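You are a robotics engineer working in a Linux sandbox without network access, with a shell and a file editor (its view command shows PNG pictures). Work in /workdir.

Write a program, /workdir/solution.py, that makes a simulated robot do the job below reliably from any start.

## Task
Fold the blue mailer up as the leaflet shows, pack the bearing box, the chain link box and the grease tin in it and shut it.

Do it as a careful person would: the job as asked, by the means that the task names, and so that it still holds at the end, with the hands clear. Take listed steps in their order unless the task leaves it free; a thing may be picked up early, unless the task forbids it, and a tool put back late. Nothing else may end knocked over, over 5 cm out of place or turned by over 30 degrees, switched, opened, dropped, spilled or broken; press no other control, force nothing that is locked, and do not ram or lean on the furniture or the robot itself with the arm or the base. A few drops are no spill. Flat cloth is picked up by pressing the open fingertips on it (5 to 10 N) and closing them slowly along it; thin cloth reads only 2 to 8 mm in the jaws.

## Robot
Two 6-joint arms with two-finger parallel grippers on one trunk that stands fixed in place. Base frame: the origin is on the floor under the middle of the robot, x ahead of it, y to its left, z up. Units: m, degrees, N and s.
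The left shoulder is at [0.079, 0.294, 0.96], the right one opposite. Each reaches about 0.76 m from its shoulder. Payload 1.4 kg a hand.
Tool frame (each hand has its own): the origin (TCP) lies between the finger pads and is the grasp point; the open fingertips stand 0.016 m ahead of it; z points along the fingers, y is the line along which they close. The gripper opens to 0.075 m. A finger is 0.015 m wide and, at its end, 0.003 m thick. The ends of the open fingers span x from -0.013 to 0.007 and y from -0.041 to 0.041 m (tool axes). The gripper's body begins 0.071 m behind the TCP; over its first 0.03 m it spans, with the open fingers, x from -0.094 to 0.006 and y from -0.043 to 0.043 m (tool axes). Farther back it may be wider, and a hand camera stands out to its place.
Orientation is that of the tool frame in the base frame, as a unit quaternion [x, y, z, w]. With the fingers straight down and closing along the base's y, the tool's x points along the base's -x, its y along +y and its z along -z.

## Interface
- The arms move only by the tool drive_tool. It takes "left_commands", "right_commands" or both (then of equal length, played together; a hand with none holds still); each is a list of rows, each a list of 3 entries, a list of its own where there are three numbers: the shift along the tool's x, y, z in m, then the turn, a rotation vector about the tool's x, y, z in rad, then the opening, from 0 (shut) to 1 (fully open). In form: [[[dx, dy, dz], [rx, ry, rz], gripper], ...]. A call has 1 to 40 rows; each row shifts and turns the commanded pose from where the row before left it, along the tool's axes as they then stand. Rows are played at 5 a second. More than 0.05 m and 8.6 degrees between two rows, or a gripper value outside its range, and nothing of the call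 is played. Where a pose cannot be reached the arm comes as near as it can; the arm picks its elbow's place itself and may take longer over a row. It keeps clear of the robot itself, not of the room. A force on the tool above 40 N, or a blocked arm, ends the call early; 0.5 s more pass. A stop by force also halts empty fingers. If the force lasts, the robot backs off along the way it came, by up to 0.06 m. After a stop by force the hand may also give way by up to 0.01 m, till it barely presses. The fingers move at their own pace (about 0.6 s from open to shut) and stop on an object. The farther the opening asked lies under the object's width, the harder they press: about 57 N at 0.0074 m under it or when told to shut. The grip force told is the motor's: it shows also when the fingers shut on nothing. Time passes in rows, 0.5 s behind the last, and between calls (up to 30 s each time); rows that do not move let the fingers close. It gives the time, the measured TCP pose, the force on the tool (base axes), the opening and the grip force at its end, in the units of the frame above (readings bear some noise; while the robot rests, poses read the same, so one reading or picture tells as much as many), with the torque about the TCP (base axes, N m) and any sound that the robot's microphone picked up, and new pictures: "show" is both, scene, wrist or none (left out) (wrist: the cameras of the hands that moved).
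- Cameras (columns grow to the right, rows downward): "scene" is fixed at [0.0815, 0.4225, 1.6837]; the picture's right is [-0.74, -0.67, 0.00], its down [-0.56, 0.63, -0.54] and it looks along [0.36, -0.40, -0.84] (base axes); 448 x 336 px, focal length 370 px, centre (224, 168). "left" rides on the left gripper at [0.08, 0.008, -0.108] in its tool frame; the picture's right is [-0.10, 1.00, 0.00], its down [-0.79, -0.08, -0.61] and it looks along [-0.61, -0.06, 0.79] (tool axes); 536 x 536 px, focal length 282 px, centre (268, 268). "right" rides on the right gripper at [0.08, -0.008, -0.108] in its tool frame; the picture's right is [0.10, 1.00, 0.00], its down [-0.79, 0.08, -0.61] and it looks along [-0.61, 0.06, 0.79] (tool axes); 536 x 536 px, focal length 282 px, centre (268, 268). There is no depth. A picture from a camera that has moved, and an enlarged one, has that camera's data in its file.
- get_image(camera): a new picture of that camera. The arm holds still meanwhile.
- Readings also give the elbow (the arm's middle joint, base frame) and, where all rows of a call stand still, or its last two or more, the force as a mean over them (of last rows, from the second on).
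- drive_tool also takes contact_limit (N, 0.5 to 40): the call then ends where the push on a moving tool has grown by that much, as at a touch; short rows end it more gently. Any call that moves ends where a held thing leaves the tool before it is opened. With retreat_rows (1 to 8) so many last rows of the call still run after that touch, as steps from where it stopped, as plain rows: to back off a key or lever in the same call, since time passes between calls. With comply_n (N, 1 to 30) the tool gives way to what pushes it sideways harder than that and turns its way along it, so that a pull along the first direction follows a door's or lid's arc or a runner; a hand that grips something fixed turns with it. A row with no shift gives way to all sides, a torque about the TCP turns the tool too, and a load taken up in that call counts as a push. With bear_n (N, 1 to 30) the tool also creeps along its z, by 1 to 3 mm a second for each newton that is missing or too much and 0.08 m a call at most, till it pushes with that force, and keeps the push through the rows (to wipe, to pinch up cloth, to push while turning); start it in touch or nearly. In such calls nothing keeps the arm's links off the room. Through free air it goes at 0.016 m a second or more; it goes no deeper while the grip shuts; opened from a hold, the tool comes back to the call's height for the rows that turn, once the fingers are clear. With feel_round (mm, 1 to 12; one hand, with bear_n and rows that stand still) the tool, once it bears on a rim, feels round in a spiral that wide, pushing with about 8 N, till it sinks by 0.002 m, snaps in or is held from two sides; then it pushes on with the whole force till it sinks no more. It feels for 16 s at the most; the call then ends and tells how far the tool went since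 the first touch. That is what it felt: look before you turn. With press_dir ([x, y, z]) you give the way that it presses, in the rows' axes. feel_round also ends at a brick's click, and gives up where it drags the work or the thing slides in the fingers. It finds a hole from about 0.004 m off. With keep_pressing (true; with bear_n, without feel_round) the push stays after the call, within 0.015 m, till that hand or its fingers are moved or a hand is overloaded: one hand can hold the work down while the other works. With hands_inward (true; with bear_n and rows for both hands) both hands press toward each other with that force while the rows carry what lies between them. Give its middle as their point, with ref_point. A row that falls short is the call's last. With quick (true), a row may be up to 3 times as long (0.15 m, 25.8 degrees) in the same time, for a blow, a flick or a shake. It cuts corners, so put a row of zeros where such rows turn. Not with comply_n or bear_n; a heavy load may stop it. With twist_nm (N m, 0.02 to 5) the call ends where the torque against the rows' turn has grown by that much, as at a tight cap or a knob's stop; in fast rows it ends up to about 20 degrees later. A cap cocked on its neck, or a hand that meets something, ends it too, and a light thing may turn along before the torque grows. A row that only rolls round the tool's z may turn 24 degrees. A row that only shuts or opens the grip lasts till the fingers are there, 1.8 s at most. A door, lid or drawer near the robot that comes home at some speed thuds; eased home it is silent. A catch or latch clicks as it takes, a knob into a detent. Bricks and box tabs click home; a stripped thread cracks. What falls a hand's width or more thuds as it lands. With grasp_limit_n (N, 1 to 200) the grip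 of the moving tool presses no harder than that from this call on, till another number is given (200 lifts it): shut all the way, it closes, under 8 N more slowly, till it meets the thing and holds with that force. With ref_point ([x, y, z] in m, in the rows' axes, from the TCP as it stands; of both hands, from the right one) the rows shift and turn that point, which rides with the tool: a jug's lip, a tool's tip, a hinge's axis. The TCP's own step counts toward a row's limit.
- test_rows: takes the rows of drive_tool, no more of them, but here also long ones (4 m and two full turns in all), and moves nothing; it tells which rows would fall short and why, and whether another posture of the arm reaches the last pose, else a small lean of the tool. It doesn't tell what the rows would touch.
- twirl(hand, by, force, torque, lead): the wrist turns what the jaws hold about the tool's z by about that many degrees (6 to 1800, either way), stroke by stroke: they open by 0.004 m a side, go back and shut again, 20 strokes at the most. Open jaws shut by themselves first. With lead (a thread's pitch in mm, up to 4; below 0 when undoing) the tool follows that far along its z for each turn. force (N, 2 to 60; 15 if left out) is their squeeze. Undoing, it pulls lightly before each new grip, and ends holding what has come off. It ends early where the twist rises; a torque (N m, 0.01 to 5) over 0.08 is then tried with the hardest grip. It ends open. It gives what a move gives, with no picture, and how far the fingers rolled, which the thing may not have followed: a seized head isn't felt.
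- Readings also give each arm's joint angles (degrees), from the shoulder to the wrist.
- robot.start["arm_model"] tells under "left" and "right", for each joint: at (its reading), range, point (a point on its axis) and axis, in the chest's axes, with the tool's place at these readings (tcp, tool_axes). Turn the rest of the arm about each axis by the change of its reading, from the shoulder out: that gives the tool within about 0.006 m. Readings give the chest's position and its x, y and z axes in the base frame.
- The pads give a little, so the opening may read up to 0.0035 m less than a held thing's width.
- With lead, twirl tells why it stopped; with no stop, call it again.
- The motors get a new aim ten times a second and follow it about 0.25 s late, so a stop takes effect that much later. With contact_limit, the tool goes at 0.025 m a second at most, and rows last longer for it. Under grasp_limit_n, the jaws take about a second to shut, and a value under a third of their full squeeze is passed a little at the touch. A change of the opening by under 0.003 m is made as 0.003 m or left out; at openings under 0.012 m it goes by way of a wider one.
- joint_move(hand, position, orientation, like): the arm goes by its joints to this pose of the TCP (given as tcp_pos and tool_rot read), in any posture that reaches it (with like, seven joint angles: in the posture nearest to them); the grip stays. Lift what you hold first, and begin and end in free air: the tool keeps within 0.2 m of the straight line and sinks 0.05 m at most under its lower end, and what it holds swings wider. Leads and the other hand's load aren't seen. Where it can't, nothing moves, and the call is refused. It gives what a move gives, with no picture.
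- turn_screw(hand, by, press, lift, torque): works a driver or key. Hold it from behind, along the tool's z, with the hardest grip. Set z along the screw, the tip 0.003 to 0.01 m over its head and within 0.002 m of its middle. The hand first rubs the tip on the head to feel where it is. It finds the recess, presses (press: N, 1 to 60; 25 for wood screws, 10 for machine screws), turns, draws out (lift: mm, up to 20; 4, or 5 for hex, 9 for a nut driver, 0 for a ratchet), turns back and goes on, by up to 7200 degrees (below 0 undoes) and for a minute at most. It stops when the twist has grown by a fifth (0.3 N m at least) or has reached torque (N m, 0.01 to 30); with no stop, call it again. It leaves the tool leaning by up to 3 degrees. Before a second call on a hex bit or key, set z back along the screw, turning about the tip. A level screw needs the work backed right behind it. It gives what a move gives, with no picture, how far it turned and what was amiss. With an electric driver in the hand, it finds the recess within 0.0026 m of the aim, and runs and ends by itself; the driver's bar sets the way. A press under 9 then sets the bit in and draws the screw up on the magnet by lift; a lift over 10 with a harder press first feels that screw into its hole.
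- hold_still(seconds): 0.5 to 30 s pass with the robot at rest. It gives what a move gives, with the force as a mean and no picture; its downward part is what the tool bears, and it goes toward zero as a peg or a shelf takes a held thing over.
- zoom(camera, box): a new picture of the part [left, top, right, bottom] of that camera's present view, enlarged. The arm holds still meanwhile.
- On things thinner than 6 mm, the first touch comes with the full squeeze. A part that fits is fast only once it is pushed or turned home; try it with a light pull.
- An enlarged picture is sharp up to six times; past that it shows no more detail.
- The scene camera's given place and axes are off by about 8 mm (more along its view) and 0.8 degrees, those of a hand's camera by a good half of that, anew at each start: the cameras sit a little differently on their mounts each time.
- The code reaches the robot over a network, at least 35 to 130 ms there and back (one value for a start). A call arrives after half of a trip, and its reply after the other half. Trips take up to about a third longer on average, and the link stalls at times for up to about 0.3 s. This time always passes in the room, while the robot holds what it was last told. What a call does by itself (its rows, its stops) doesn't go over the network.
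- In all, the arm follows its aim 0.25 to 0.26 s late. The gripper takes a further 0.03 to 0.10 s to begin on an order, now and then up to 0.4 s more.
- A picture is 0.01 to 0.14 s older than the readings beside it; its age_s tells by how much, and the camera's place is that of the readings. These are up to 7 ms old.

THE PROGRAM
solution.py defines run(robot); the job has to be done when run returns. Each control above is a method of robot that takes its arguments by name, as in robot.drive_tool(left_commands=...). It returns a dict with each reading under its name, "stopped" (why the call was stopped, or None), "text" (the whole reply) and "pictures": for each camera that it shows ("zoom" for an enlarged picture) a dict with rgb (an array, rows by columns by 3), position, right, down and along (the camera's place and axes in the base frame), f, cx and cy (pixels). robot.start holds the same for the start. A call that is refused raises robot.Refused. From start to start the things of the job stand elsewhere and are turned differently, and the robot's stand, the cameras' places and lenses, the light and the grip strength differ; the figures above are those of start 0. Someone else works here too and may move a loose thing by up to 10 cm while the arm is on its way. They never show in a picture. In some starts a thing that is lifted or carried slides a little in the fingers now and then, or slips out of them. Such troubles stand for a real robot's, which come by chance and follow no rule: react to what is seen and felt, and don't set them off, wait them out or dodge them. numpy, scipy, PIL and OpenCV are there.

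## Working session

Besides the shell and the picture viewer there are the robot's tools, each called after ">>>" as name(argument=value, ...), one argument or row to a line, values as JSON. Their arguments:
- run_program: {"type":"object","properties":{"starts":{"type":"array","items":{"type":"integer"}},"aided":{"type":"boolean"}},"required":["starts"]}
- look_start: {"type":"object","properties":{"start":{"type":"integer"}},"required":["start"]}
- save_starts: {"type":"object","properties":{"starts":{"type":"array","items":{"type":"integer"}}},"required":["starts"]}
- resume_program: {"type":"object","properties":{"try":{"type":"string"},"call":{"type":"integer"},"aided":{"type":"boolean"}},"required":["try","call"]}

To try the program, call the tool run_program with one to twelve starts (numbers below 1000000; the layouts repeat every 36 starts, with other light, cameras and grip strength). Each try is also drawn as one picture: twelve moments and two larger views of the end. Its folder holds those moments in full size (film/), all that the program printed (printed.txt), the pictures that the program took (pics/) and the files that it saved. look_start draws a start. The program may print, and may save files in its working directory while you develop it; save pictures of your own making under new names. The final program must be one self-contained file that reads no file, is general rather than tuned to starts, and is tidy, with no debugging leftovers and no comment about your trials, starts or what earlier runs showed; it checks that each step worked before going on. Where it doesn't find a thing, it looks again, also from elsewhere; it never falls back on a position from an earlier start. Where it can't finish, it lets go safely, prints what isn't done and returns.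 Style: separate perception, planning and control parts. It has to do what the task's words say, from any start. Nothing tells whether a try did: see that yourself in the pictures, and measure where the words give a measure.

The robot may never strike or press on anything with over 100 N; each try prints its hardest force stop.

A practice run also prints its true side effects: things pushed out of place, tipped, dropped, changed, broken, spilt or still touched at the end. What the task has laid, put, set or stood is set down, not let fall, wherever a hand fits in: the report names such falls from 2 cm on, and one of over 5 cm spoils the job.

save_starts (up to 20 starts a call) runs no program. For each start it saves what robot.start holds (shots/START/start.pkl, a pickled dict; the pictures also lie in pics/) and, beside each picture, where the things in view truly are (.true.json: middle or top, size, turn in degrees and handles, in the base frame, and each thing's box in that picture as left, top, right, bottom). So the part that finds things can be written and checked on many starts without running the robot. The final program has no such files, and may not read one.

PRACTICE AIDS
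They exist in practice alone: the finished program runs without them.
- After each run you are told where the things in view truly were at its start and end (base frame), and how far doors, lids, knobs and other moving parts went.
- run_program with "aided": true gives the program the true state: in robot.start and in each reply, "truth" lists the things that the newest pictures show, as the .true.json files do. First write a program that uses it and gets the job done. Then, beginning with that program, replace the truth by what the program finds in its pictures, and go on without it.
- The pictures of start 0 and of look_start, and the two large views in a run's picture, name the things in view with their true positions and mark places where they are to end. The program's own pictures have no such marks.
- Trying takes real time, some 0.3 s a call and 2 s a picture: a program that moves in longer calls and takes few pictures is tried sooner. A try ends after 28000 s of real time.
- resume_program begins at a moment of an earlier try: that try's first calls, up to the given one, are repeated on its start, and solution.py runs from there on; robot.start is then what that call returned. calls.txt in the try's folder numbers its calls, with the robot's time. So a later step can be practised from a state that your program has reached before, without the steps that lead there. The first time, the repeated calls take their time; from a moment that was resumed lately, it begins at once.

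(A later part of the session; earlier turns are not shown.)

```bash
cd /workdir; cat dev/g_llid.py; cat dev/x_dev.py
```

```text
    # ---- the lid ----

    def bend_wing(self, side):
        wing, hand = sided("wing", side), HANDS[side < 0]
        for _ in until(self.past(wing, 83), 5, f"the {wing} would not bend"):
            groups = [partial(steered_designs, partial(push_stroke, wing, side * along, 0.041, 168, 0.028, early))
                      for early in (0.004, 0.008) for along in (-0.012, 0.005)]
            stroke = self.set_up(LID_PLACE, hand, groups, partial(front_clasps, -side, force=12))
            self.perform(hand, stroke, {"lid": 6, wing: 15})

    def set_up_lid(self, designs):
        return self.set_up(TUCK_PLACE, "right", [designs], steady_holds)

    def bend_tuck(self):
        for _ in until(self.past("tuck", 42), 4, "the tuck flap would not bend"):
            self.perform("right", self.set_up_lid(tuck_bend_designs()), {"lid": 10, "tuck": 12})

    def tuck_in(self):
        watch = {"lid": 12, "tuck": 12}
        stroke = self.begin("right", self.set_up_lid(lid_designs(tuck_in_stroke)), watch)
        self.play("right", stroke)
        self.rivals.append(self.mailer.bent({"lid": 54, "tuck": 60}))
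        self.play("right", shut_stroke(*stroke.design.args, self.mailer), "work", "leave")
        self.observe(watch, mover="right")

    def shut_lid(self):
        for _ in until(lambda: self.mailer.opening() < 4, 5, "the lid would not stay shut"):
            if self.mailer.opening() < 22 and self.mailer.angles["tuck"] > 80:
                self.perform("right", self.set_up_lid(lid_designs(shut_stroke)), {"lid": 8, "tuck": 5})
            else:
                self.tuck_in()


def run(robot):
    job = Job(robot)
    try:
        job.work()
        for hand in HANDS:
            job.park(hand)
    except JobFailed as trouble:
        print(f"Stopped: {trouble}.")
        for name, _ in job.left_to_do:
            print("Not done:", name)
        with suppress(JobFailed):
            job.free_hands()


# ---- development only ----
import pickle, time, os, sys, types, traceback
np.set_printoptions(precision=4, suppress=True, linewidth=200)
def log(*a):
    open('log.txt','a').write(' '.join(str(x) for x in a)+'\n')
class Counted:
    def __init__(s,robot,n=0): s._r=robot; s.n=n; s.start=robot.start; s.Refused=robot.Refused; s.T={}; s.t=0; s._up(robot.start); s.A=true_angles(s); s.M=None; s.S={}
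    def _up(s,r):
        s.t=r.get('time_s',s.t)
        if r.get('truth'): s.T=s.T|{t['name'].replace('blue mailer ',''):t for t in r['truth']}
    def __getattr__(s,k):
        if k.startswith('_'): raise AttributeError(k)
        f=getattr(s._r,k)
        def g(**kw):
            try: r=f(**kw)
            except s.Refused as e: log('   REFUSED',k,str(e)[:200]); raise
            finally: s.n+=1
            s._up(r)
            A=true_angles(s); ch=[f"{short(n)}={v:.0f}" for n,v in sorted(A.items()) if abs(v-s.A.get(n,v))>2.5]
            s.A|={n:v for n,v in A.items() if abs(v-s.A.get(n,999))>2.5}
            m=s.T.get('blue mailer')
            if m and (s.M is None or np.abs((np.r_[m['centre'],m['yaw']/400,m['tilt']/400]-s.M)).max()>.0035):
                s.M=np.r_[m['centre'],m['yaw']/400,m['tilt']/400]; ch.append(f"M={m['centre']} {m['yaw']+90:.0f} t{m['tilt']:.0f}")
            for n,t in s.T.items():
                if 'centre' in t and 'now' not in t and n!='blue mailer' and np.abs(np.subtract(t['centre'],s.S.setdefault(n,t['centre']))).max()>.008:
                    s.S[n]=t['centre']; ch.append(f"{n}={t['centre']}")
            for h in HANDS:
                if np.linalg.norm(r.get(h+'_force',0))>30: ch.append(f"F{h[0]}={np.round(r[h+'_force']).astype(int)}")
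            if ch: log(f'      #{s.n}',*ch)
            if r.get('heard'): log('   SOUND',s.n,r.get('heard'))
            if r.get('stopped'): log('   STOP',s.n,r['stopped'][:160]); open('stop%d.txt'%s.n,'w').write(r['text']+'\n'+str({k:(v if 'commands' not in k else len(v)) for k,v in kw.items()}))
            return r
        return g
TN={'front wall':'front','back wall':'back','lid':'lid','tuck flap':'tuck'}
for _s in ('left','right'):
    for _a,_b in (('front ear','ear_front'),('back ear','ear_back'),('outer wall','outer'),('wall top','top'),('inner wall','inner'),('lid wing','wing')): TN[_s+' '+_a]=_b+'_'+_s
def short(n): return n.replace('_left','L').replace('_right','R').replace('ear_front','ef').replace('ear_back','eb')
def true_angles(robot): return {TN.get(k,k):t['now'] for k,t in robot.T.items() if 'now' in t}
def show_args(d):
    f=lambda a:('z%s'%np.round(a[:,2],1) if a.ndim==2 else str(np.round(a,3))) if isinstance(a,np.ndarray) else str(round(a,3) if isinstance(a,float) else '%s..%s'%(a[0],np.round(a[-1])) if isinstance(a,tuple) and isinstance(a[0],tuple) else '' if isinstance(a,(list,Pose,dict)) else getattr(a,'name',a))
    return d.func.__name__[:-7]+' '+' '.join(map(f,d.args)).replace('  ',' ').replace('. ',' ')
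def err(body,h):
    a=body.arms[h]; return f"err {np.round((a.pose().p-a.goal().p)*1e3).astype(int)} F {np.round(body.reply[h+'_force']).astype(int)}"
def _reg():
    m=types.ModuleType('<run_path>'); m.__dict__.update(globals()); sys.modules['<run_path>']=m
def dump(name,views,M,T,guess=None,spread=None):
    pickle.dump(([(dict(rgb=v.rgb,f=v.f,cx=v.centre[0],cy=v.centre[1]),v.pose.p,v.pose.R,v.blockers,v.slack) for v in views],M.pose.p,M.pose.R,M.angles,T,guess and (guess.pose.p,guess.pose.R,guess.angles),spread),open(name+'.pkl','wb'))
def save(name,job):
    _reg(); body=job.body; keep=body.robot,body.reply,job.left_to_do; n=body.robot.n
    body.robot=body.reply=None; job.left_to_do=len(job.left_to_do)
    try: pickle.dump((job,n),open(name+'.pkl','wb'))
    finally: body.robot,body.reply,job.left_to_do=keep
def load(path,robot):
    _reg(); job,n=pickle.load(open('/workdir/runs/'+path+'.pkl','rb')); job.body.robot=Counted(robot,n); job.body.reply=robot.start
    job.left_to_do=job.steps()[-job.left_to_do:]
    if job.mailer: job.mailer=job.mailer.bent({})
    job.__dict__.setdefault('resting',None)
    job.spares={[s for s in SPARES if s.name==k.name][0]:v for k,v in job.spares.items()}
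    job.tray={[s for s in SPARES if s.name==k.name][0]:v for k,v in job.tray.items()}
    JOB[:]=[job]
    return job
JOB=[]
def around(owner,name):
    def deco(f):
        plain=owner[name] if isinstance(owner,dict) else getattr(owner,name)
        def g(*a,**k): return f(plain,*a,**k)
        g.__name__=g.__qualname__=name
        if isinstance(owner,dict): owner[name]=g
        else: setattr(owner,name,g)
    return deco
@around(Worker,'__init__')
def _(plain,job,robot): plain(job,Counted(robot)); JOB[:]=[job]
@around(globals(),'choose_stroke')
def _(plain,model,mailer,designs,*a):
    t=time.process_time(); s=plain(model,mailer,designs,*a); h='L' if model.chain.points[0][1]>0 else 'R'
    if not QUIET or not s: log('plan',h,(show_args(s.design)+' m%.0f'%s.merit) if s else 'NONE '+(designs[0].func.__name__ if len(designs) else ''),'%.0fs'%(time.process_time()-t) if time.process_time()-t>4 else '')
    return s
@around(globals(),'track_mailer')
def _(plain,views,guess,spread,*a):
    seen=plain(views,guess,spread,*a); r=JOB[0].body.robot; M=seen.mailer; T=true_angles(r); un=seen.unsure(spread)
    off=[n for n in spread if abs(T.get(n,M.angles[n])-M.angles[n])>2.5]
    log(f"  see#{r.n}",np.round(M.pose.p[:2],3),'%.0f'%heading(M.pose.R[:,0]),'s%.2f/%d'%(seen.share(),len(seen.shown)),*[f"{short(n)}={M.angles[n]:.0f}"+(f"({T[n]:.0f})" if n in off else '') for n in spread if spread[n]>3 or n in off],[short(n) for n in un] or '')
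    if un or off or not T: dump(f'see{r.n:03d}',views,M,r.T,guess,spread)
    return seen
@around(globals(),'search_mailer')
def _(plain,views,guess):
    m=plain(views,guess); log('  SEARCH',np.round(m.pose.p[:2],3),'%.0f'%heading(m.pose.R[:,0])); return m
@around(globals(),'find_spare')
def _(plain,view,s):
    f=plain(view,s); job=JOB[0]; r=job.body.robot; t=r.T.get(s.name)
    log(f'  spare#{r.n}',s.name[:2]+(' -' if f is None else f" {np.round(f.p[:2],3)}"+(f" d{np.round((f.p[:2]-t['centre'][:2])*1e3)} {wrap(heading(f.R[:,0])-t['yaw'],180)*s.faces:.0f}" if t else '')))
    dump(f'spa{r.n:03d}',[view],job.mailer,r.T); return f
@around(Calibration,'is_sound')
def _(plain,c):
    log('  misfits',np.round(c.misfits,1).tolist(),'tips',list(c.tips),np.round(c.blank.p[:2],3),'%.0f'%heading(c.blank.R[:,0])); return plain(c)
@around(Job,'attempt')
def _(plain,job,step):
    k=len(job.steps())-len(job.left_to_do); save('s%02d'%k,job)
    log('STAGE s%02d'%k,job.left_to_do[0][0],'#%d'%job.body.robot.n,'t%.0f'%job.body.robot.t)
    if k>=STOP_AT[0]: raise SystemExit
    return plain(job,step)
STOP_AT=[99]
@around(JobFailed,'__init__')
def _(plain,e,*a):
    plain(e,*a); log('FAIL',str(a[0])[:200],[f.name for f in traceback.extract_stack()[-9:-2] if f.name not in ('g','_')])
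for _n in ('drag','slide'):
    @around(Worker,_n)
    def _(plain,job,strokes,goal,_n=_n): log(_n,np.round(goal.p[:2],3),'%.0f'%heading(goal.R[:,0]),*[show_args(s.design)+' m%.0f'%s.merit for s in strokes.values()]); return plain(job,strokes,goal)
@around(Worker,'plan_move')
def _(plain,*a):
    QUIET.append(1)
    try: return plain(*a)
    finally: QUIET.pop()
QUIET=[]
@around(Worker,'free_hands')
def _(plain,job): log('free_hands #%d'%job.body.robot.n); return plain(job)
def guarded(f):
    def run(robot):
        try: f(robot); log('END #%d'%JOB[0].body.robot.n,'t%.0f'%JOB[0].body.robot.t)
        except SystemExit: pass
        except Exception as e: log("EXC",repr(e)[:600],[(f.name,f.lineno) for f in traceback.extract_tb(e.__traceback__) if f.name not in ('g','_')][2:])
    return run
run=guarded(run)
def resume(path,stop=99,before=None):
    STOP_AT[0]=stop
    def go(robot):
        job=load(path,robot)
        if before: before(job)
        job.work()
        for hand in HANDS: job.park(hand)
    return guarded(go)
def auto(paths,stop=99,before=None):
    def go(robot):
        _reg(); q=np.r_[joint_reading(robot.start,'left'),joint_reading(robot.start,'right')]
        def miss(p):
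            j,n=pickle.load(open('/workdir/runs/'+p+'.pkl','rb')); return np.abs(np.r_[j.arms['left'].q,j.arms['right'].q]-q).max()
        p=min(paths,key=miss); log('RESUME',p,round(miss(p),4))
        resume(p,stop(p) if callable(stop) else stop,before)(robot)
    return go
def chunked(n):
    plain=Body.move
    def move(self,hand,steps,**k):
        if not any(s.bends for s in steps): return plain(self,hand,steps,**k)
        for i in range(0,len(steps),n):
            plain(self,hand,steps[i:i+n],**k); b=steps[i:i+n][-1].bends or {}
            log('     >',*[f"{short(a)}={v:.0f}" for a,v in b.items()],err(self,hand),'| T',*[f"{short(a)}={true_angles(self.robot).get(a,-99):.1f}" for a in b])
    Body.move=move
LOGGED=[]
```

```bash
cd /workdir; cat dev/e_strokes.py
```

```text
# =============================================================================
# Planning: what the hands do
# =============================================================================

TIP = np.array([0, 0, 0.016])
SHOULDERS = {"left": np.array([0.06, 0.3, 0.96]), "right": np.array([0.06, -0.3, 0.96])}
PARKED = {"left": np.radians([-35, 0, 95, 80, 90, 0]), "right": np.radians([0, 5, 90, 83, 90, 0])}
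UPRIGHT = 87.5          # of the front and the back wall: past 91 degrees they are in the inner walls' way


def bench_place(x, y, yaw):
    return Pose([x, y, BENCH + CARD], turn(EZ, yaw))


# Where the mailer has to stand for the arms to reach each of its parts.
WALL_PLACES = {"back": bench_place(0.375, 0.25, 14), "front": bench_place(0.435, 0.248, -5)}
EAR_PLACES = dict.fromkeys([("back", 1), ("front", 1), ("front", -1)], bench_place(0.368, 0.248, 4)) | {
    ("back", -1): bench_place(0.41, 0.243, -26)}
SIDE_PLACE = bench_place(0.374, 0.236, -3)


def on_bench(place, room, margin=0.066):
    """The place, or as much farther from the robot as keeps it this far from the bench's edge."""
    return place.shifted(max(0.0, room.front + margin - place.p[0]) * EX)


def places_around(place):
    changes = [(0, 0, 0), (1, 0, 0), (-1, 0, 0), (0, 1, 0), (0, -1, 0), (0, 0, 1), (0, 0, -1), *product((1, -1), repeat=3)]
    return [Pose(place.p + [0.015 * x, 0.015 * y, 0], turn(EZ, 7 * yaw) @ place.R) for x, y, yaw in changes]


def at(R, point, tool_point=TIP):
    """The tool pose that has this point of the tool at that place."""
    return Pose(np.asarray(point) - R @ tool_point, R)


def leaning(hand, point, lean, swing=0.0, roll=0.0):
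    """Fingers down, rolled, then leant away from the shoulder or, by swing, to a side of that."""
    return turn(EZ, heading(point - SHOULDERS[hand]) + swing) @ turn(EY, -lean) @ turn(EZ, roll) @ DOWN


def any_attitude(hand, point, chance):
    ahead, aside, roll = chance.uniform([-15, -35, -100], [55, 35, 100])
    swing = heading([ahead, aside])
    return leaning(hand, point, np.hypot(ahead, aside), swing, roll - swing)


def leading_corner(R, way=-EZ):
    """The point of the shut fingertips that, going this way, meets a face first."""
    return TIP + np.clip(8 * way @ R, -1, 1) * [0.0055, 0.0028, 0]


def survey_postures(model, hand, blank, count, chance):
    """Postures that look at the flat blank and together tell most about the arm's errors."""
    postures = []
    for _ in range(3000):
        point = blank.p + chance.uniform([-0.15, -0.2, 0.07], [0.12, 0.15, 0.18])
        R = any_attitude(hand, point, chance)
        camera, sight = Pose(point, R) @ model.mount.p, R @ unit([-0.33, 0, 0.9])
        if sight[2] > -0.65 or camera[2] < 0.86 or camera[0] < 0.24 or point[0] < 0.28 or point[1] < -0.03:
            continue
        if np.linalg.norm(camera + sight * (blank.p[2] - camera[2]) / sight[2] - blank @ [0.03, 0, 0]) > 0.11:
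            continue
        q, miss = model.solve(Pose(point, R), model.chain.home, margin=np.radians(8))
        if miss < 1e-4 and min(ROOM.clearance(arm_spheres(model, q, FULL_GAP)).min(), body_clearance(model.chain, q, FULL_GAP)) > 0.025:
            postures.append(q)
            if len(postures) == 50:
                break
    weights = np.diag([2000] * 3 + [300] * 3)
    lessons = [weights @ model.camera_jacobian(q, np.zeros(6)) * ArmModel.SPREAD for q in postures]
    known, chosen = np.eye(30), []
    for _ in range(min(count, len(postures))):
        k = int(np.argmax([np.linalg.slogdet(known + lesson.T @ lesson)[1] for lesson in lessons]))
        known += lessons[k].T @ lessons[k]
        lessons.pop(k)
        chosen.append(postures.pop(k))
    return sorted(chosen, key=lambda q: q[5])


def viewing_posture(model, view, hand, mailer, names, space, chance):
    """A posture from which this hand's camera tells most about the mailer's place and these creases."""
    target = np.mean([mailer.panels[name] @ PANELS[name].outline.mean(0) for name in [*names, "floor"]], 0)
    options = []
    for _ in range(300):
        R = any_attitude(hand, target, chance)
        camera = target - R @ unit([-0.6, 0, 0.8]) * chance.uniform(0.2, 0.33)
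        q = find_posture(model, at(R, camera, model.mount.p))
        if q is None or joint_margin(model, q) < 5:
            continue
        spheres = arm_spheres(model, q, 0.0)
        if space.clearance(spheres) < 0.02:
            continue
        there = view.taken_from(model.camera(q), np.vstack([spheres, space.other]))
        edges = EdgeSet(there, there.pose, mailer)
        rates = pixel_rates(mailer, names, edges.owners, edges.points, edges.slope) * np.r_[0.1, 0.1, [1] * (len(names) + 1)]
        options.append((np.trace(np.linalg.inv(rates.T @ rates + 10 * np.eye(len(names) + 3))), len(options), q))
        if len(options) == 14:
            break
    return min(options)[2] if options else None


def bracing(push, lift):
    return np.r_[-0.8 * push[:2], lift]


def drag_steps(pose, spot, force, start, goal):
    path = np.array([start.toward(goal, k) @ spot for k in np.linspace(0, 1, 7)])
    return [Step(pose.shifted(b - path[0]), force=force * (0.6 * (b - a) / (np.linalg.norm(b - a) + 2e-4) - EZ))
            for a, b in zip(path, path[1:])]


def floor_spots(side):
    return [(x, y * side) for y in (25, 40, 55) for x in (0, -8)]


def drag_spots(side, mailer):
    """Flat parts of the mailer, in mm, on which the hand of this side may press to slide it."""
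    if any(mailer.angles[name] > 10 for name in curled(side, 0, 0)):
        return floor_spots(side)[::-1]
    if mailer.angles["back"] < 20:
        return [(x, y * side) for x, y in ((20, 125), (0, 125), (40, 125), (0, 70))]
    return [(x, y * side) for x, y in ((0, 185), (20, 185), (38, 185), (30, 150))]


def press_stroke(hand, spot, attitude, mailer, force, gap=0.0, push=None, goal=None):
    """The fingertips press on a flat part of the mailer, to bear a push or to drag it to a goal."""
    point = mailer.pose @ spot
    R = leaning(hand, point, *attitude)
    down = at(R, point, leading_corner(R))
    parts = {"approach": [Step(down.shifted(0.05 * EZ), gap=gap), Step(down.shifted(0.008 * EZ))],
             "press": [Step(down, speed=0.02), Step(down, force=-force / 2 * EZ), Step(down, force=-force * EZ)]}
    if push is not None:
        parts["brace"] = [Step(down, force=bracing(push, -force))]
    if goal is not None:
        parts["drag"] = drag_steps(down, spot, force, mailer.pose, goal)
    parts["approach"][0].foot = min(point[0], ((goal or mailer.pose) @ spot)[0]) - gap / 2 * abs(R[0, 1]) - 0.028
    return Stroke(**parts)


def press_designs(hand, spots, gap=0.0, **more):
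    """With a gap, both fingertips have to touch, so the hand is not rolled."""
    attitudes = [(lean, swing, 0) for lean in (0, 15, 28, 40, 50) for swing in (0, -25, 25, -50, 50, -80, 80)]
    if not gap:
        attitudes += [(lean, swing, roll) for lean, swing, _ in attitudes if lean for roll in (-45, 45, -90, 90)]
    attitudes.sort(key=lambda a: a[0] + abs(a[1]) / 4 + abs(a[1] + a[2]) / 6)
    return [partial(press_stroke, hand, np.r_[spot, 0] * MM, attitude, gap=gap, **more)
            for spot in spots for attitude in attitudes]


def press_holds(hand, spots):
    """Ways to hold the mailer down by one of these spots: open fingers resist turning better than shut ones."""
    return lambda push: [press_designs(hand, spots, gap, force=14, push=push) for gap in (0.06, 0.0)]


class Swing:
    """Polar coordinates about a crease, at some distance along it."""

    def __init__(self, mailer, name, along=0.0):
        hinge, self.axis = mailer.crease(name)
        self.up = mailer.panels[PANELS[name].parent].R[:, 2]
        self.out = np.cross(self.up, self.axis)
        self.centre = hinge + along * self.axis

    def radial(self, angle):
        return np.cos(np.radians(angle)) * self.out + np.sin(np.radians(angle)) * self.up

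    def point(self, angle, radius, ahead=0.0):
        return self.centre + radius * self.radial(angle) + ahead * self.radial(angle + 90)


def pusher(way, lean, tilt, flip):
    """Orientation of shut fingers that push along a level way with their flat side, and
    their foremost corner. They point ahead by tilt, and sideways, off the robot, by lean."""
    side = np.cross(EZ, way)
    side *= np.sign(side @ [1, 0.3, 0])
    z = unit(side * np.sin(np.radians(lean)) - EZ * np.cos(np.radians(lean)) + way * np.tan(np.radians(tilt)))
    x = np.cross(way, z)
    R = tool_axes(z, x * np.sign(x @ side) * flip)
    return R, np.array([leading_corner(R)[0], 0.003 * np.sign(R[:, 1] @ way), TIP[2]])


def rest_angle(overbend):
    return 0.57 * (overbend - 10)


def spring_moment(name, angle, rest):
    """What it takes, in N m, to hold a flap at this angle that would rest at that one."""
    length = np.ptp(PANELS[name].outline @ PANELS[name].axis)
    return length * np.clip((angle - rest) / (10 + 0.75 * max(rest, 0)), 0, 1)


def lift_stroke(root, last, along, length, bow, top, pushes, lean, flip, mailer):
    """Takes a flap up off the bench by friction, the fingers pushing on its edge as they rise; once
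    it is steep they get behind it, and go on till its slope is top.

    root, last: its first and last crease; bow: by how much it bends beyond the first; pushes: the push at some slopes."""
    hinge = Swing(mailer, root, along)

    def step(slope, beyond, under, force=0.0, down=0.0, **more):
        R, corner = pusher(-hinge.out, lean, np.interp(slope, (20, 55), (-4, 10 + bow / 2)), flip)
        bowed = min(0.55 * slope, bow)
        bends = {last: bowed / 2, root: slope - bowed}
        point = Swing(mailer.bent(bends), last, along).point(bends[last], length + beyond)
        radial = unit(point - hinge.centre)
        return Step(at(R, point - under * (radial if slope > 90 else EZ), corner),
                    force=-force * radial - down * EZ, bends=bends, **more)

    def pushing(slope):
        under = np.interp(slope, (50, 80), (0.0015, 0.011))
        return step(slope, -0.004, under, np.interp(slope, *zip(*pushes)), speed=0.008 + min(slope, 90) / 1800)

    rest = rest_angle(top - bow)
    back = [step(slope, -0.004, 0.008) for slope in np.linspace(top, rest + bow / 2, 5)[1:]] + [step(rest + bow / 2 - 10, 0.014, 0)]
    return Stroke(
        handled=tuple(carried_by(root)),
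        approach=[step(0, 0.005, -0.04, gap=0.0), step(0, 0.005, -0.006)],
        touch=[step(0, 0.005, 0.002, speed=0.015)] + [step(0, 0.005, 0.0025, down=4)] * 3
        + [step(0, -0.004, 0.0025, 9, down=3, speed=0.01)] * 2 + [step(0, -0.004, 0.0025, 7.5, down=1.5)] * 2,
        work=[step(0, -0.004, 0.0015, 7, speed=0.002)]
        + [pushing(slope) for slope in (*range(3, 43, 3), *range(48, top + 1, 7))],
        leave=back + [Step(back[-1].pose.shifted(0.025 * EZ), bends={last: 0, root: rest})])


def ear_lifts(wall):
    ear, along = sided("ear_" + wall, 1), -0.005 if wall == "back" else 0.005
    return [partial(lift_stroke, ear, ear, along, 0.0525, 0, 111, ((40, 6), (75, 0)), 0, flip) for flip in (-1, 1)]


def curled(side, outer, roll):
    """The bends of a side wall whose inner half is rolled over by this angle."""
    return {sided("outer", side): outer, sided("inner", side): roll / 2}


def side_lifts(side, extra):
    """The push soon fades: a hard one would buckle the side at the wall's top instead of its foot."""
    pushes = (9, 6 + extra), (27, 2.5 + extra), (50, 2.5 + extra), (70, 0)
    return [[partial(lift_stroke, *curled(side, 0, 0), 0.0, 0.0608, 20, 104, pushes, lean, flip) for flip in (-1, 1)]
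            for lean in (0, 10, 18, 26)]


def ears_of(side):
    return sided("ear_front", side), sided("ear_back", side)


def side_panels(side):
    return tuple(sided(name, side) for name in ("outer", "top", "inner")) + ears_of(side)


def raise_side_stroke(side, tilt, lean, flip, mailer):
    """Shut fingers get under the edge of a side that stands off the bench, and raise it as one flap."""
    outer, inner = curled(side, 0, 0)
    wall, now, rolled = Swing(mailer, outer), mailer.angles[outer], 2 * mailer.angles[inner]
    R, corner = pusher(-wall.out, lean, tilt, flip)

    def edge(bends):
        return Swing(mailer.bent(bends), inner).point(bends[inner], 0.0608, -CARD / 2)

    def step(angle, roll, behind=0.0, force=0.0, down=0.0, **more):
        bends, slope = curled(side, angle, roll), angle + roll
        depth = np.interp(slope, (55, 90), (min(0.011, height - 0.001), 0.02))
        point = edge(bends) - depth * wall.radial(max(slope, 100 - tilt)) + behind * wall.out
        return Step(at(R, point, corner), force=-force * wall.out - down * EZ, bends=bends, **more)

    height, roll = edge(curled(side, now, rolled))[2] - BENCH, max(rolled, 16)
    down, start, clear = 2 * (height < 0.012), step(now, rolled, 0.013), step(42, rolled, 0.014)
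    return Stroke(
        handled=side_panels(side),
        approach=[Step(start.pose.shifted(0.04 * EZ), gap=0.0), Step(start.pose.shifted(0.006 * EZ))],
        touch=[step(now, rolled, 0.013, down=down, speed=0.015)] * 3 + [step(now, rolled, 0, 2.5, speed=0.015)] * 2,
        work=[step(angle, min(roll, rolled + angle - now), force=np.interp(angle, (0, 20, 45), (2.5, 1.5, 1)), speed=0.015 + angle / 2000)
              for angle in np.linspace(now, 84, 16)],
        leave=[step(84 - 42 * k, roll + k * (rolled - roll)) for k in np.linspace(0.2, 1, 5)]
        + [clear, Step(clear.pose.shifted(0.04 * EZ))])


def side_raises(side):
    return [[partial(raise_side_stroke, side, 28, lean, flip) for flip in (-1, 1)] for lean in (0, 10, 18, 26)]


def roll_stroke(side, force, along, lean, flip, mailer):
    """Astride the half raised side, one finger backs the outer wall while the other rolls the
    inner one over the ears and down; then the two pinch the walls and push the tabs home with this force."""
    outer, inner = sided("outer", side), sided("inner", side)
    wall, drawn = Swing(mailer, outer, side * along), {"back": 88.5, "front": UPRIGHT}

    def astride(angle, roll, radius, tilt, gap, behind=0.0, **more):
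        """The outer fingertip is behind the outer wall, at this radius."""
        R, corner = pusher(-wall.out, lean, tilt, flip)
        corner[1] = -np.sign(corner[1]) * gap / 2
        return Step(at(R, wall.point(angle, radius, -CARD / 2 - behind), corner), gap=gap,
                    bends=curled(side, angle, roll) | drawn, **more)

    def sweeping(angle, roll, behind=0.0, force=0.0):
        """The inner fingertip is on the back of the inner wall; the hand opens as the wall turns over."""
        tilt, gap, reach = (np.interp(angle + roll, (60, 120, 150, 180), values)
                            for values in ((30, 30, 36, 44), (20, 30, 46, 46), (38, 28, 28, 28)))
        R, corner = pusher(-wall.out, lean, tilt, flip)
        corner[1] = np.sign(corner[1]) * (gap / 2 + 2) * MM
        bends = curled(side, angle, roll) | drawn
        point = Swing(mailer.bent(bends), inner, side * along).point(roll / 2, reach * MM, -CARD / 2 - behind)
< truncated 77 characters >dial(angle + roll + 90), bends=bends)

    def upright(*rows):
        return [astride(90, max(roll, r), radius * MM, tilt, gap * MM, force=-2 * EZ, speed=0.02)
                for r, radius, tilt, gap in rows]

    now, rolled = mailer.angles[outer], 2 * mailer.angles[inner]
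    if rolled > 72:
        roll, tilt = min(rolled + 10, 180), np.clip(90 - now, 20, 48)
        approach = [astride(now, rolled, radius, tilt, 0.04, 0.006) for radius in (0.09, 0.052)]
        sweep = [astride(now + k * (90 - now), roll, 0.052, tilt + k * (20 - tilt), 0.04, force=-1.5 * wall.out)
                 for k in np.linspace(0, 1, 7)] + upright((0, 44, 12, 40))
    else:
        roll, start, bowed = 90, sweeping(now, rolled, 0.02), max(rolled, 20)
        approach = [Step(start.pose.shifted(0.015 * wall.out + 0.03 * EZ), gap=start.gap, bends=start.bends), start]
        sweep = [sweeping(angle, bowed, force=1.2) for angle in np.linspace(now, 90, 6)]
        sweep += [sweeping(90, r, force=np.interp(r, (20, 42, 90), (1.5, 3.5, 2.5))) for r in np.linspace(bowed, roll, 8)[1:]]
        sweep += upright((0, 50, 35, 44), (0, 48, 25, 41))
    pinched, ironed = (astride(90, 180, radius, 0, 0.01) for radius in (0.025, 0.01))
    stroke = Stroke(
        handled=side_panels(side), approach=approach, sweep=sweep,
        lower=upright((115, 45, 10, 37), (135, 36, 3, 36), (150, 25, 0, 36)),
        pinch=[pinched] + [Step(pinched.pose, gap=0.0)] * 12,
        ease=[Step(pinched.pose)] * 6,
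        iron=[Step(pinched.pose, force=-k * force * EZ) for k in (0.22, 0.44, 0.66, 0.84)]
        + [Step(ironed.pose, force=-force * EZ, speed=0.008)] * 2,
        relax=[Step(ironed.pose, force=-k * force * EZ) for k in (0.66, 0.33, 0.1)],
        leave=[Step(ironed.pose, gap=gap * MM) for gap in (13, 13, 13, 18, 24, 30, 30)]
        + [Step(ironed.pose.shifted(0.075 * EZ), bends=ironed.bends)])
    stroke.grips = {"pinch": 50} | dict.fromkeys(("ease", "iron", "relax"), 0.78 * force)
    return stroke


def side_rolls(side, force):
    ways = (18, 23), (22, 20), (14, 26), (18, 26), (10, 32), (14, 30), (18, 20), (10, 26), (22, 16), (10, 38)
    return [partial(roll_stroke, side, force, -ahead * MM, lean, flip) for flip in (-1, 1) for ahead, lean in ways]


def draw_stroke(wall, side, lean, flip, mailer):
    """The jaws take a wall's folded ear lightly and draw it down, which stands the wall upright."""
    ear, inward = sided("ear_" + wall, side), -side * mailer.pose.R[:, 1]
    spot = np.array([(HALF_DEPTH + 0.021) * (1 if wall == "back" else -1), side * 0.1259, 0])
    path = [(mailer.pose.inverse() @ mailer.bent({wall: angle, ear: 90}).panels[ear] @ spot)[::2] / MM
            for angle in np.linspace(mailer.angles[wall], 93, 4)]

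    def step(ahead, height, gap=0, out=-3, tilt=0, down=0, **more):
        """Lengths in mm; out: how far the outer fingertip is off the plane of the folded ears."""
        R, corner = pusher(inward, lean, tilt, flip)
        point = mailer.pose @ (np.array([ahead, side * (89.9 + out), height]) * MM)
        return Step(at(R, point, TIP - np.sign(corner[1]) * gap / 2 * MM * EY), gap=gap * MM, force=-down * EZ, **more)

    (ahead, height), last = path[0], path[-1]
    stroke = Stroke(
        handled=(*ears_of(side), sided("outer", side)),
        approach=[step(ahead, 78, 32, 24, 10), step(ahead, height, 32, 8 + 0.25 * height, 10)],
        grasp=[step(ahead, height, 12, 5)] + [step(ahead, height, out=0)] * 12,
        work=[step(*point, down=down, speed=0.01) for point, down in zip(path, (2, 3, 4, 5))] + [step(*last, down=6)] * 2,
        release=[step(*last, down=3), step(*last)] + [step(*last, 14, 5)] * 5,
        leave=[step(last[0], 78, 24, 12, bends={wall: 87})])
    stroke.grips = {"grasp": 8, "work": 8, "release": 8}
    return stroke


def ear_draws(wall, side):
    return [[partial(draw_stroke, wall, side, lean, flip) for lean in (27, 31, 23, 35) for flip in (-1, 1)]]


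def splayed(wall, angle):
    """The bends of a wall that is pushed to this angle: beyond 137 degrees, the sides force its ears back."""
    return {wall: angle} | {sided("ear_" + wall, side): -2.7 * (angle - 137) for side in (1, -1) if angle > 137}


def sprung_back(wall, top):
    return {name: np.sign(angle) * rest_angle(abs(angle)) for name, angle in splayed(wall, top).items()}


def carry_stroke(wall, slant, flip, path, mailer):
    """Pinches the wall's left ear and turns the wall by it, there and back to where it will rest.

    path: the ear's angle for some angles of the wall, from the lowest to the highest."""
    ear, outward = sided("ear_" + wall, 1), 1 if wall == "back" else -1
    now, ear_now, top = mailer.angles[wall], mailer.angles[ear], path[-1][0]
    spot = np.array([outward * (HALF_DEPTH + 0.034 + slant * 0.00022), 0.128, -CARD / 2])
    grip = Pose(spot, tool_axes(turn(EZ, -outward * slant) @ -EY, flip * outward * EX))

    def held(angle, ear_angle=None, **more):
        bends = {wall: angle, ear: np.interp(angle, *zip(*path)) if ear_angle is None else ear_angle}
        return Step(mailer.bent(bends).panels[ear] @ grip, bends=bends, **more)

    def bearing(angle):
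        return held(angle, force=-np.interp(angle, (100, 140, 158), (2, 4, 12)) * EZ)

    def off(step, distance):
        return step.pose.shifted(distance * mailer.bent(step.bends).panels[ear].R[:, 1])

    lowest = np.clip(path[0][0], now, now + 10)
    rest = np.clip(rest_angle(top), lowest, 88)
    first, start, last = held(lowest), held(now, ear_now), held(rest)
    start.pose.R = first.pose.R
    gap = 0.018 + 0.0007 * (abs(first.bends[ear] - ear_now) + lowest - now)
    angles = np.linspace(lowest, top, 2 + int(top - lowest) // 8)[1:]
    ears = [ear for _, ear in path]
    ear_rest = rest_angle(last.bends[ear]) - 3 if min(ears) < 0 else max(ear_now, rest_angle(max(ears)))
    return Stroke(
        handled=(ear,),
        approach=[Step(off(start, 0.052), gap=gap), Step(off(start, 0.038))],
        grasp=[Step(start.pose), Step(first.pose, gap=0.006, bends=first.bends), Step(first.pose, gap=0.0)],
        work=[bearing(a) for a in (*angles, *[top] * (20 if top > 140 else 0))],
        back=[bearing(a) for a in angles[-2::-1] if a > rest + 3] + [last],
        release=[Step(last.pose, gap=0.024)] * 3,
        leave=[Step(off(last, 0.015) @ Pose(-0.03 * EZ), bends=sprung_back(wall, top) | {wall: rest, ear: ear_rest})])


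def carry_plans(wall, overbend):
    """Groups of ways to turn a wall by its ear, those that take it farthest first, with how far."""
    def group(slants, flip, paths):
        return paths[0][-1][0], [partial(carry_stroke, wall, slant, flip, path) for path in paths for slant in slants]

    if wall == "front":
        return [group((41, 37, 45), 1, [((0, ear), (60, 28), (85, 0), (105, -18), (120, -25)) for ear in (35, 48)])]
    over = (75, 25), (90, 8), (110, -12), (130, -25), (146, -38), (overbend, splayed(wall, overbend)["ear_back_left"])
    return [group((39, 42, 36, 46), 1, [((low, ear), *over) for low in (46, 52) for ear in (32, 38, 26)]),
            group((36, 32, 28), -1, [((30, ear), (60, 65), (top, 60)) for top in (95, 88) for ear in (60, 70, 80)]),
            group((0, -5, -10), -1, [((0, ear), (20, 80), (top, 80)) for top in (62, 55) for ear in (50, 60, 70)])]


def tip_over_stroke(along, force, tilt, flip, mailer):
    """Gets behind the edge of the front wall, which stands off the bench, and pushes it over with this force."""
    swing, now, top, reached = Swing(mailer, "front", along), mailer.angles["front"], 168, 152
    R, corner = pusher(-swing.out, 0, tilt, flip)

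    def step(angle, beyond=0.0, pushes=False):
        under_edge = swing.point(min(angle, 90), WALL) + beyond * swing.out - 0.013 * EZ
        point = under_edge if angle < 90 else swing.point(angle, WALL - 0.013, -CARD / 2)
        push = pushes * np.interp(angle, (0, 140, top), (0, 2.5, force))
        return Step(at(R, point, corner), force=push * swing.radial(angle + 90), bends=splayed("front", min(angle, reached)))

    first, clear = step(now, 0.014), step(72, 0.006)
    return Stroke(
        approach=[Step(first.pose.shifted(0.04 * EZ), gap=0.0), first],
        work=[step(a, pushes=True) for a in (*np.linspace(now, 140, 2 + int(140 - now) // 9), *range(144, top, 4), *[top] * 16)],
        leave=[step(a, pushes=a > 150) for a in np.linspace(top, 80, 9)[1:]]
        + [clear, Step(clear.pose.shifted(0.035 * EZ), bends=sprung_back("front", reached))])


def tip_over_plans(force):
    return [[partial(tip_over_stroke, along, force, tilt, flip) for tilt in (8, 16) for flip in (1, -1)]
            for along in (-0.03, 0.02)]


def push_stroke(name, along, radius, top, lever, early, first, last, mailer):
    """Pushes a flap round with the fingertips, and lets it spring back.

    lever: no part of the fingers may touch it nearer to its crease than this;
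    early: how much sooner than their tips the fingers may meet it farther out;
    first and last: the tool's orientations at the two ends of the push, in the mailer's frame."""
    swing, now = Swing(mailer, name, along), mailer.angles[name]
    rest = max(now, rest_angle(top))
    extent = (PANELS[name].outline - PANELS[name].hinge) @ PANELS[name].axis - along

    def step(angle, behind=0.0, force=0.0):
        R = mailer.pose.R @ Pose(R=first).toward(Pose(R=last), np.clip((angle - now) / (top - now), 0, 1)).R
        way = swing.radial(angle + 90)
        step = Step(at(R, swing.point(angle, radius, -CARD / 2 - behind), leading_corner(R, way)),
                    force=force * way, bends={name: angle if force or behind > 0.01 else max(angle, rest)})
        centres, radii = step.pose @ HAND_SPHERES[:, :3] - swing.centre, HAND_SPHERES[:, 3]
        out, height = centres @ swing.radial(angle), centres @ swing.axis
        facing = (out > 0) & (out < radius + 0.012) & (height > extent.min() - radii / 2) & (height < extent.max() + radii / 2)
        ahead = 0.004 if behind else np.interp(angle, (now, now + 60), (early, 0.004))
        allowed = np.where(out < lever, 0.0, ahead) - behind / 2
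        step.fits = not np.any(facing & (centres @ way + radii + CARD / 2 > allowed))
        return step

    start, clear = step(now, 0.009 + early), step(rest - 5, 0.008)
    angles = [*np.linspace(now, top, 2 + int(top - now) // 12), *[top] * 4]
    return Stroke(
        handled=(name,),
        approach=[Step(start.pose @ Pose(-0.055 * EZ), gap=0.0), start],
        work=[step(a, force=0.3 + 0.85 * spring_moment(name, a, now) / radius) for a in angles],
        leave=[step(a) for a in np.linspace(top, rest, 6)[1:]] + [clear, Step(clear.pose @ Pose(-0.06 * EZ))])


ATTITUDES = [turn(EZ, bearing) @ turn(EY, -lean) @ turn(EZ, roll) @ DOWN
             for lean, bearings in ((0, 1), (15, 6), (30, 12), (42, 16), (54, 18))
             for bearing in np.arange(bearings) * 360 / bearings for roll in range(0, 360, 30)]


def steered_designs(design, model, mailer, space_at):
    """Fills in the two orientations of a design: pairs, near to each other, that suit its two ends."""
    firsts, lasts = [], []
    for R in ATTITUDES:
        stroke = design(R, R, mailer)
        work = stroke.parts["work"]
        for suited, steps in ((firsts, [work[0], *stroke.parts["approach"]]), (lasts, work[-1:])):
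            end = Stroke(stroke.handled, end=steps)
            end.rate(model, space_at, 3.0)
            if end.merit > 3.0:
                suited.append((min(end.merit, 16), R, end.postures[0]))
    pairs = sorted(product(firsts, lasts), key=lambda pair: (
        6 * np.abs(pair[0][2] - pair[1][2]).sum() - min(pair[0][0], pair[1][0])))
    return [partial(design, first[1], last[1]) for first, last in pairs[:80]]


def seat_stroke(side, force, along, lean, tilt, flip, mailer):
    """The shut fingertips press on the top of the rolled side wall, which sends its tabs home."""
    wall = Swing(mailer, sided("outer", side), side * along)
    R, corner = pusher(-wall.out, lean, tilt, flip)
    top = at(R, wall.point(90, 0.0645, 0.004), corner * [1, -tilt / 20, 1])
    return Stroke(
        handled=side_panels(side),
        approach=[Step(top.shifted(0.025 * EZ), gap=0.0), Step(top.shifted(0.008 * EZ))],
        work=[Step(top, speed=0.02)] + [Step(top, force=-k * force * EZ) for k in (0.2, 0.4, 0.6, 0.8, 1, 1, 1)],
        leave=[Step(top, force=-force / 2 * EZ), Step(top), Step(top.shifted(0.025 * EZ))])


def slide_steps(pose, start, goal):
    """The steps of a hand that holds the mailer and slides it from start to goal."""
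    return [Step(start.toward(goal, k) @ start.inverse() @ pose, force=-2 * EZ) for k in np.linspace(0, 1, 6)[1:]]


def clasp_stroke(name, along, lean, flip, mailer, force, push=None, goal=None):
    """The jaws take the front wall or a finished side wall and keep it upright,
    to bear a push or to slide the mailer to a goal."""
    wall, (upright, ahead) = Swing(mailer, name, along), (UPRIGHT, 0) if name == "front" else (90, 0.0033)
    R, corner = pusher(-wall.out, lean, 90 - upright, flip)
    above, astride, pose = (at(R, wall.point(angle, radius, ahead), corner * [1, 0, 1]) for angle, radius in (
        (mailer.angles[name], 0.081), (mailer.angles[name], 0.04), (upright, 0.036)))
    parts = {"approach": [Step(above, gap=0.032), Step(astride)],
             "press": [Step(pose, gap=0.0, bends={name: upright})] * 9 + [Step(pose, force=-force * k * EZ) for k in (0.5, 1)]}
    if push is not None:
        parts["brace"] = [Step(pose, force=bracing(push, -force))]
        parts["approach"][0].foot = wall.centre[0]
    if goal is not None:
        parts["slide"] = slide_steps(pose, mailer.pose, goal)
    stroke = Stroke(("front",) if name == "front" else side_panels(int(np.sign(PANELS[name].hinge[1]))), **parts)
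    stroke.grips, stroke.clasps = {"press": 25 if name == "front" else 12}, True
    return stroke


def side_clasps(side, push=None, **more):
    return [[partial(clasp_stroke, sided("outer", side), side * along, lean, flip, push=push, **more)
             for along in (-0.01, -0.022) for lean in (26, 34, 18, 42) for flip in (-1, 1)]]


def front_clasps(side, push=None, **more):
    return [[partial(clasp_stroke, "front", side * along, -side * lean, flip, push=push, **more)
             for along in (0.035, 0.05) for lean in (15, 25, 5, 35) for flip in (-1, 1)]]


def corner_clasps(side, push):
    """Holds of the front wall, so near its end that the other hand has room to roll the far side wall."""
    return [[partial(clasp_stroke, "front", side * along * MM, -side * lean, side, force=14, push=push)
             for along, lean in ((65, 34), (68, 32), (72, 30), (65, 38), (72, 34), (60, 36))]]


def seat_designs(side, force):
    return [partial(seat_stroke, side, force, along, lean, tilt, flip)
            for tilt in (0, 10, 20) for along in (-0.005, -0.018) for lean in (18, 26, 34) for flip in (-1, 1)]
```

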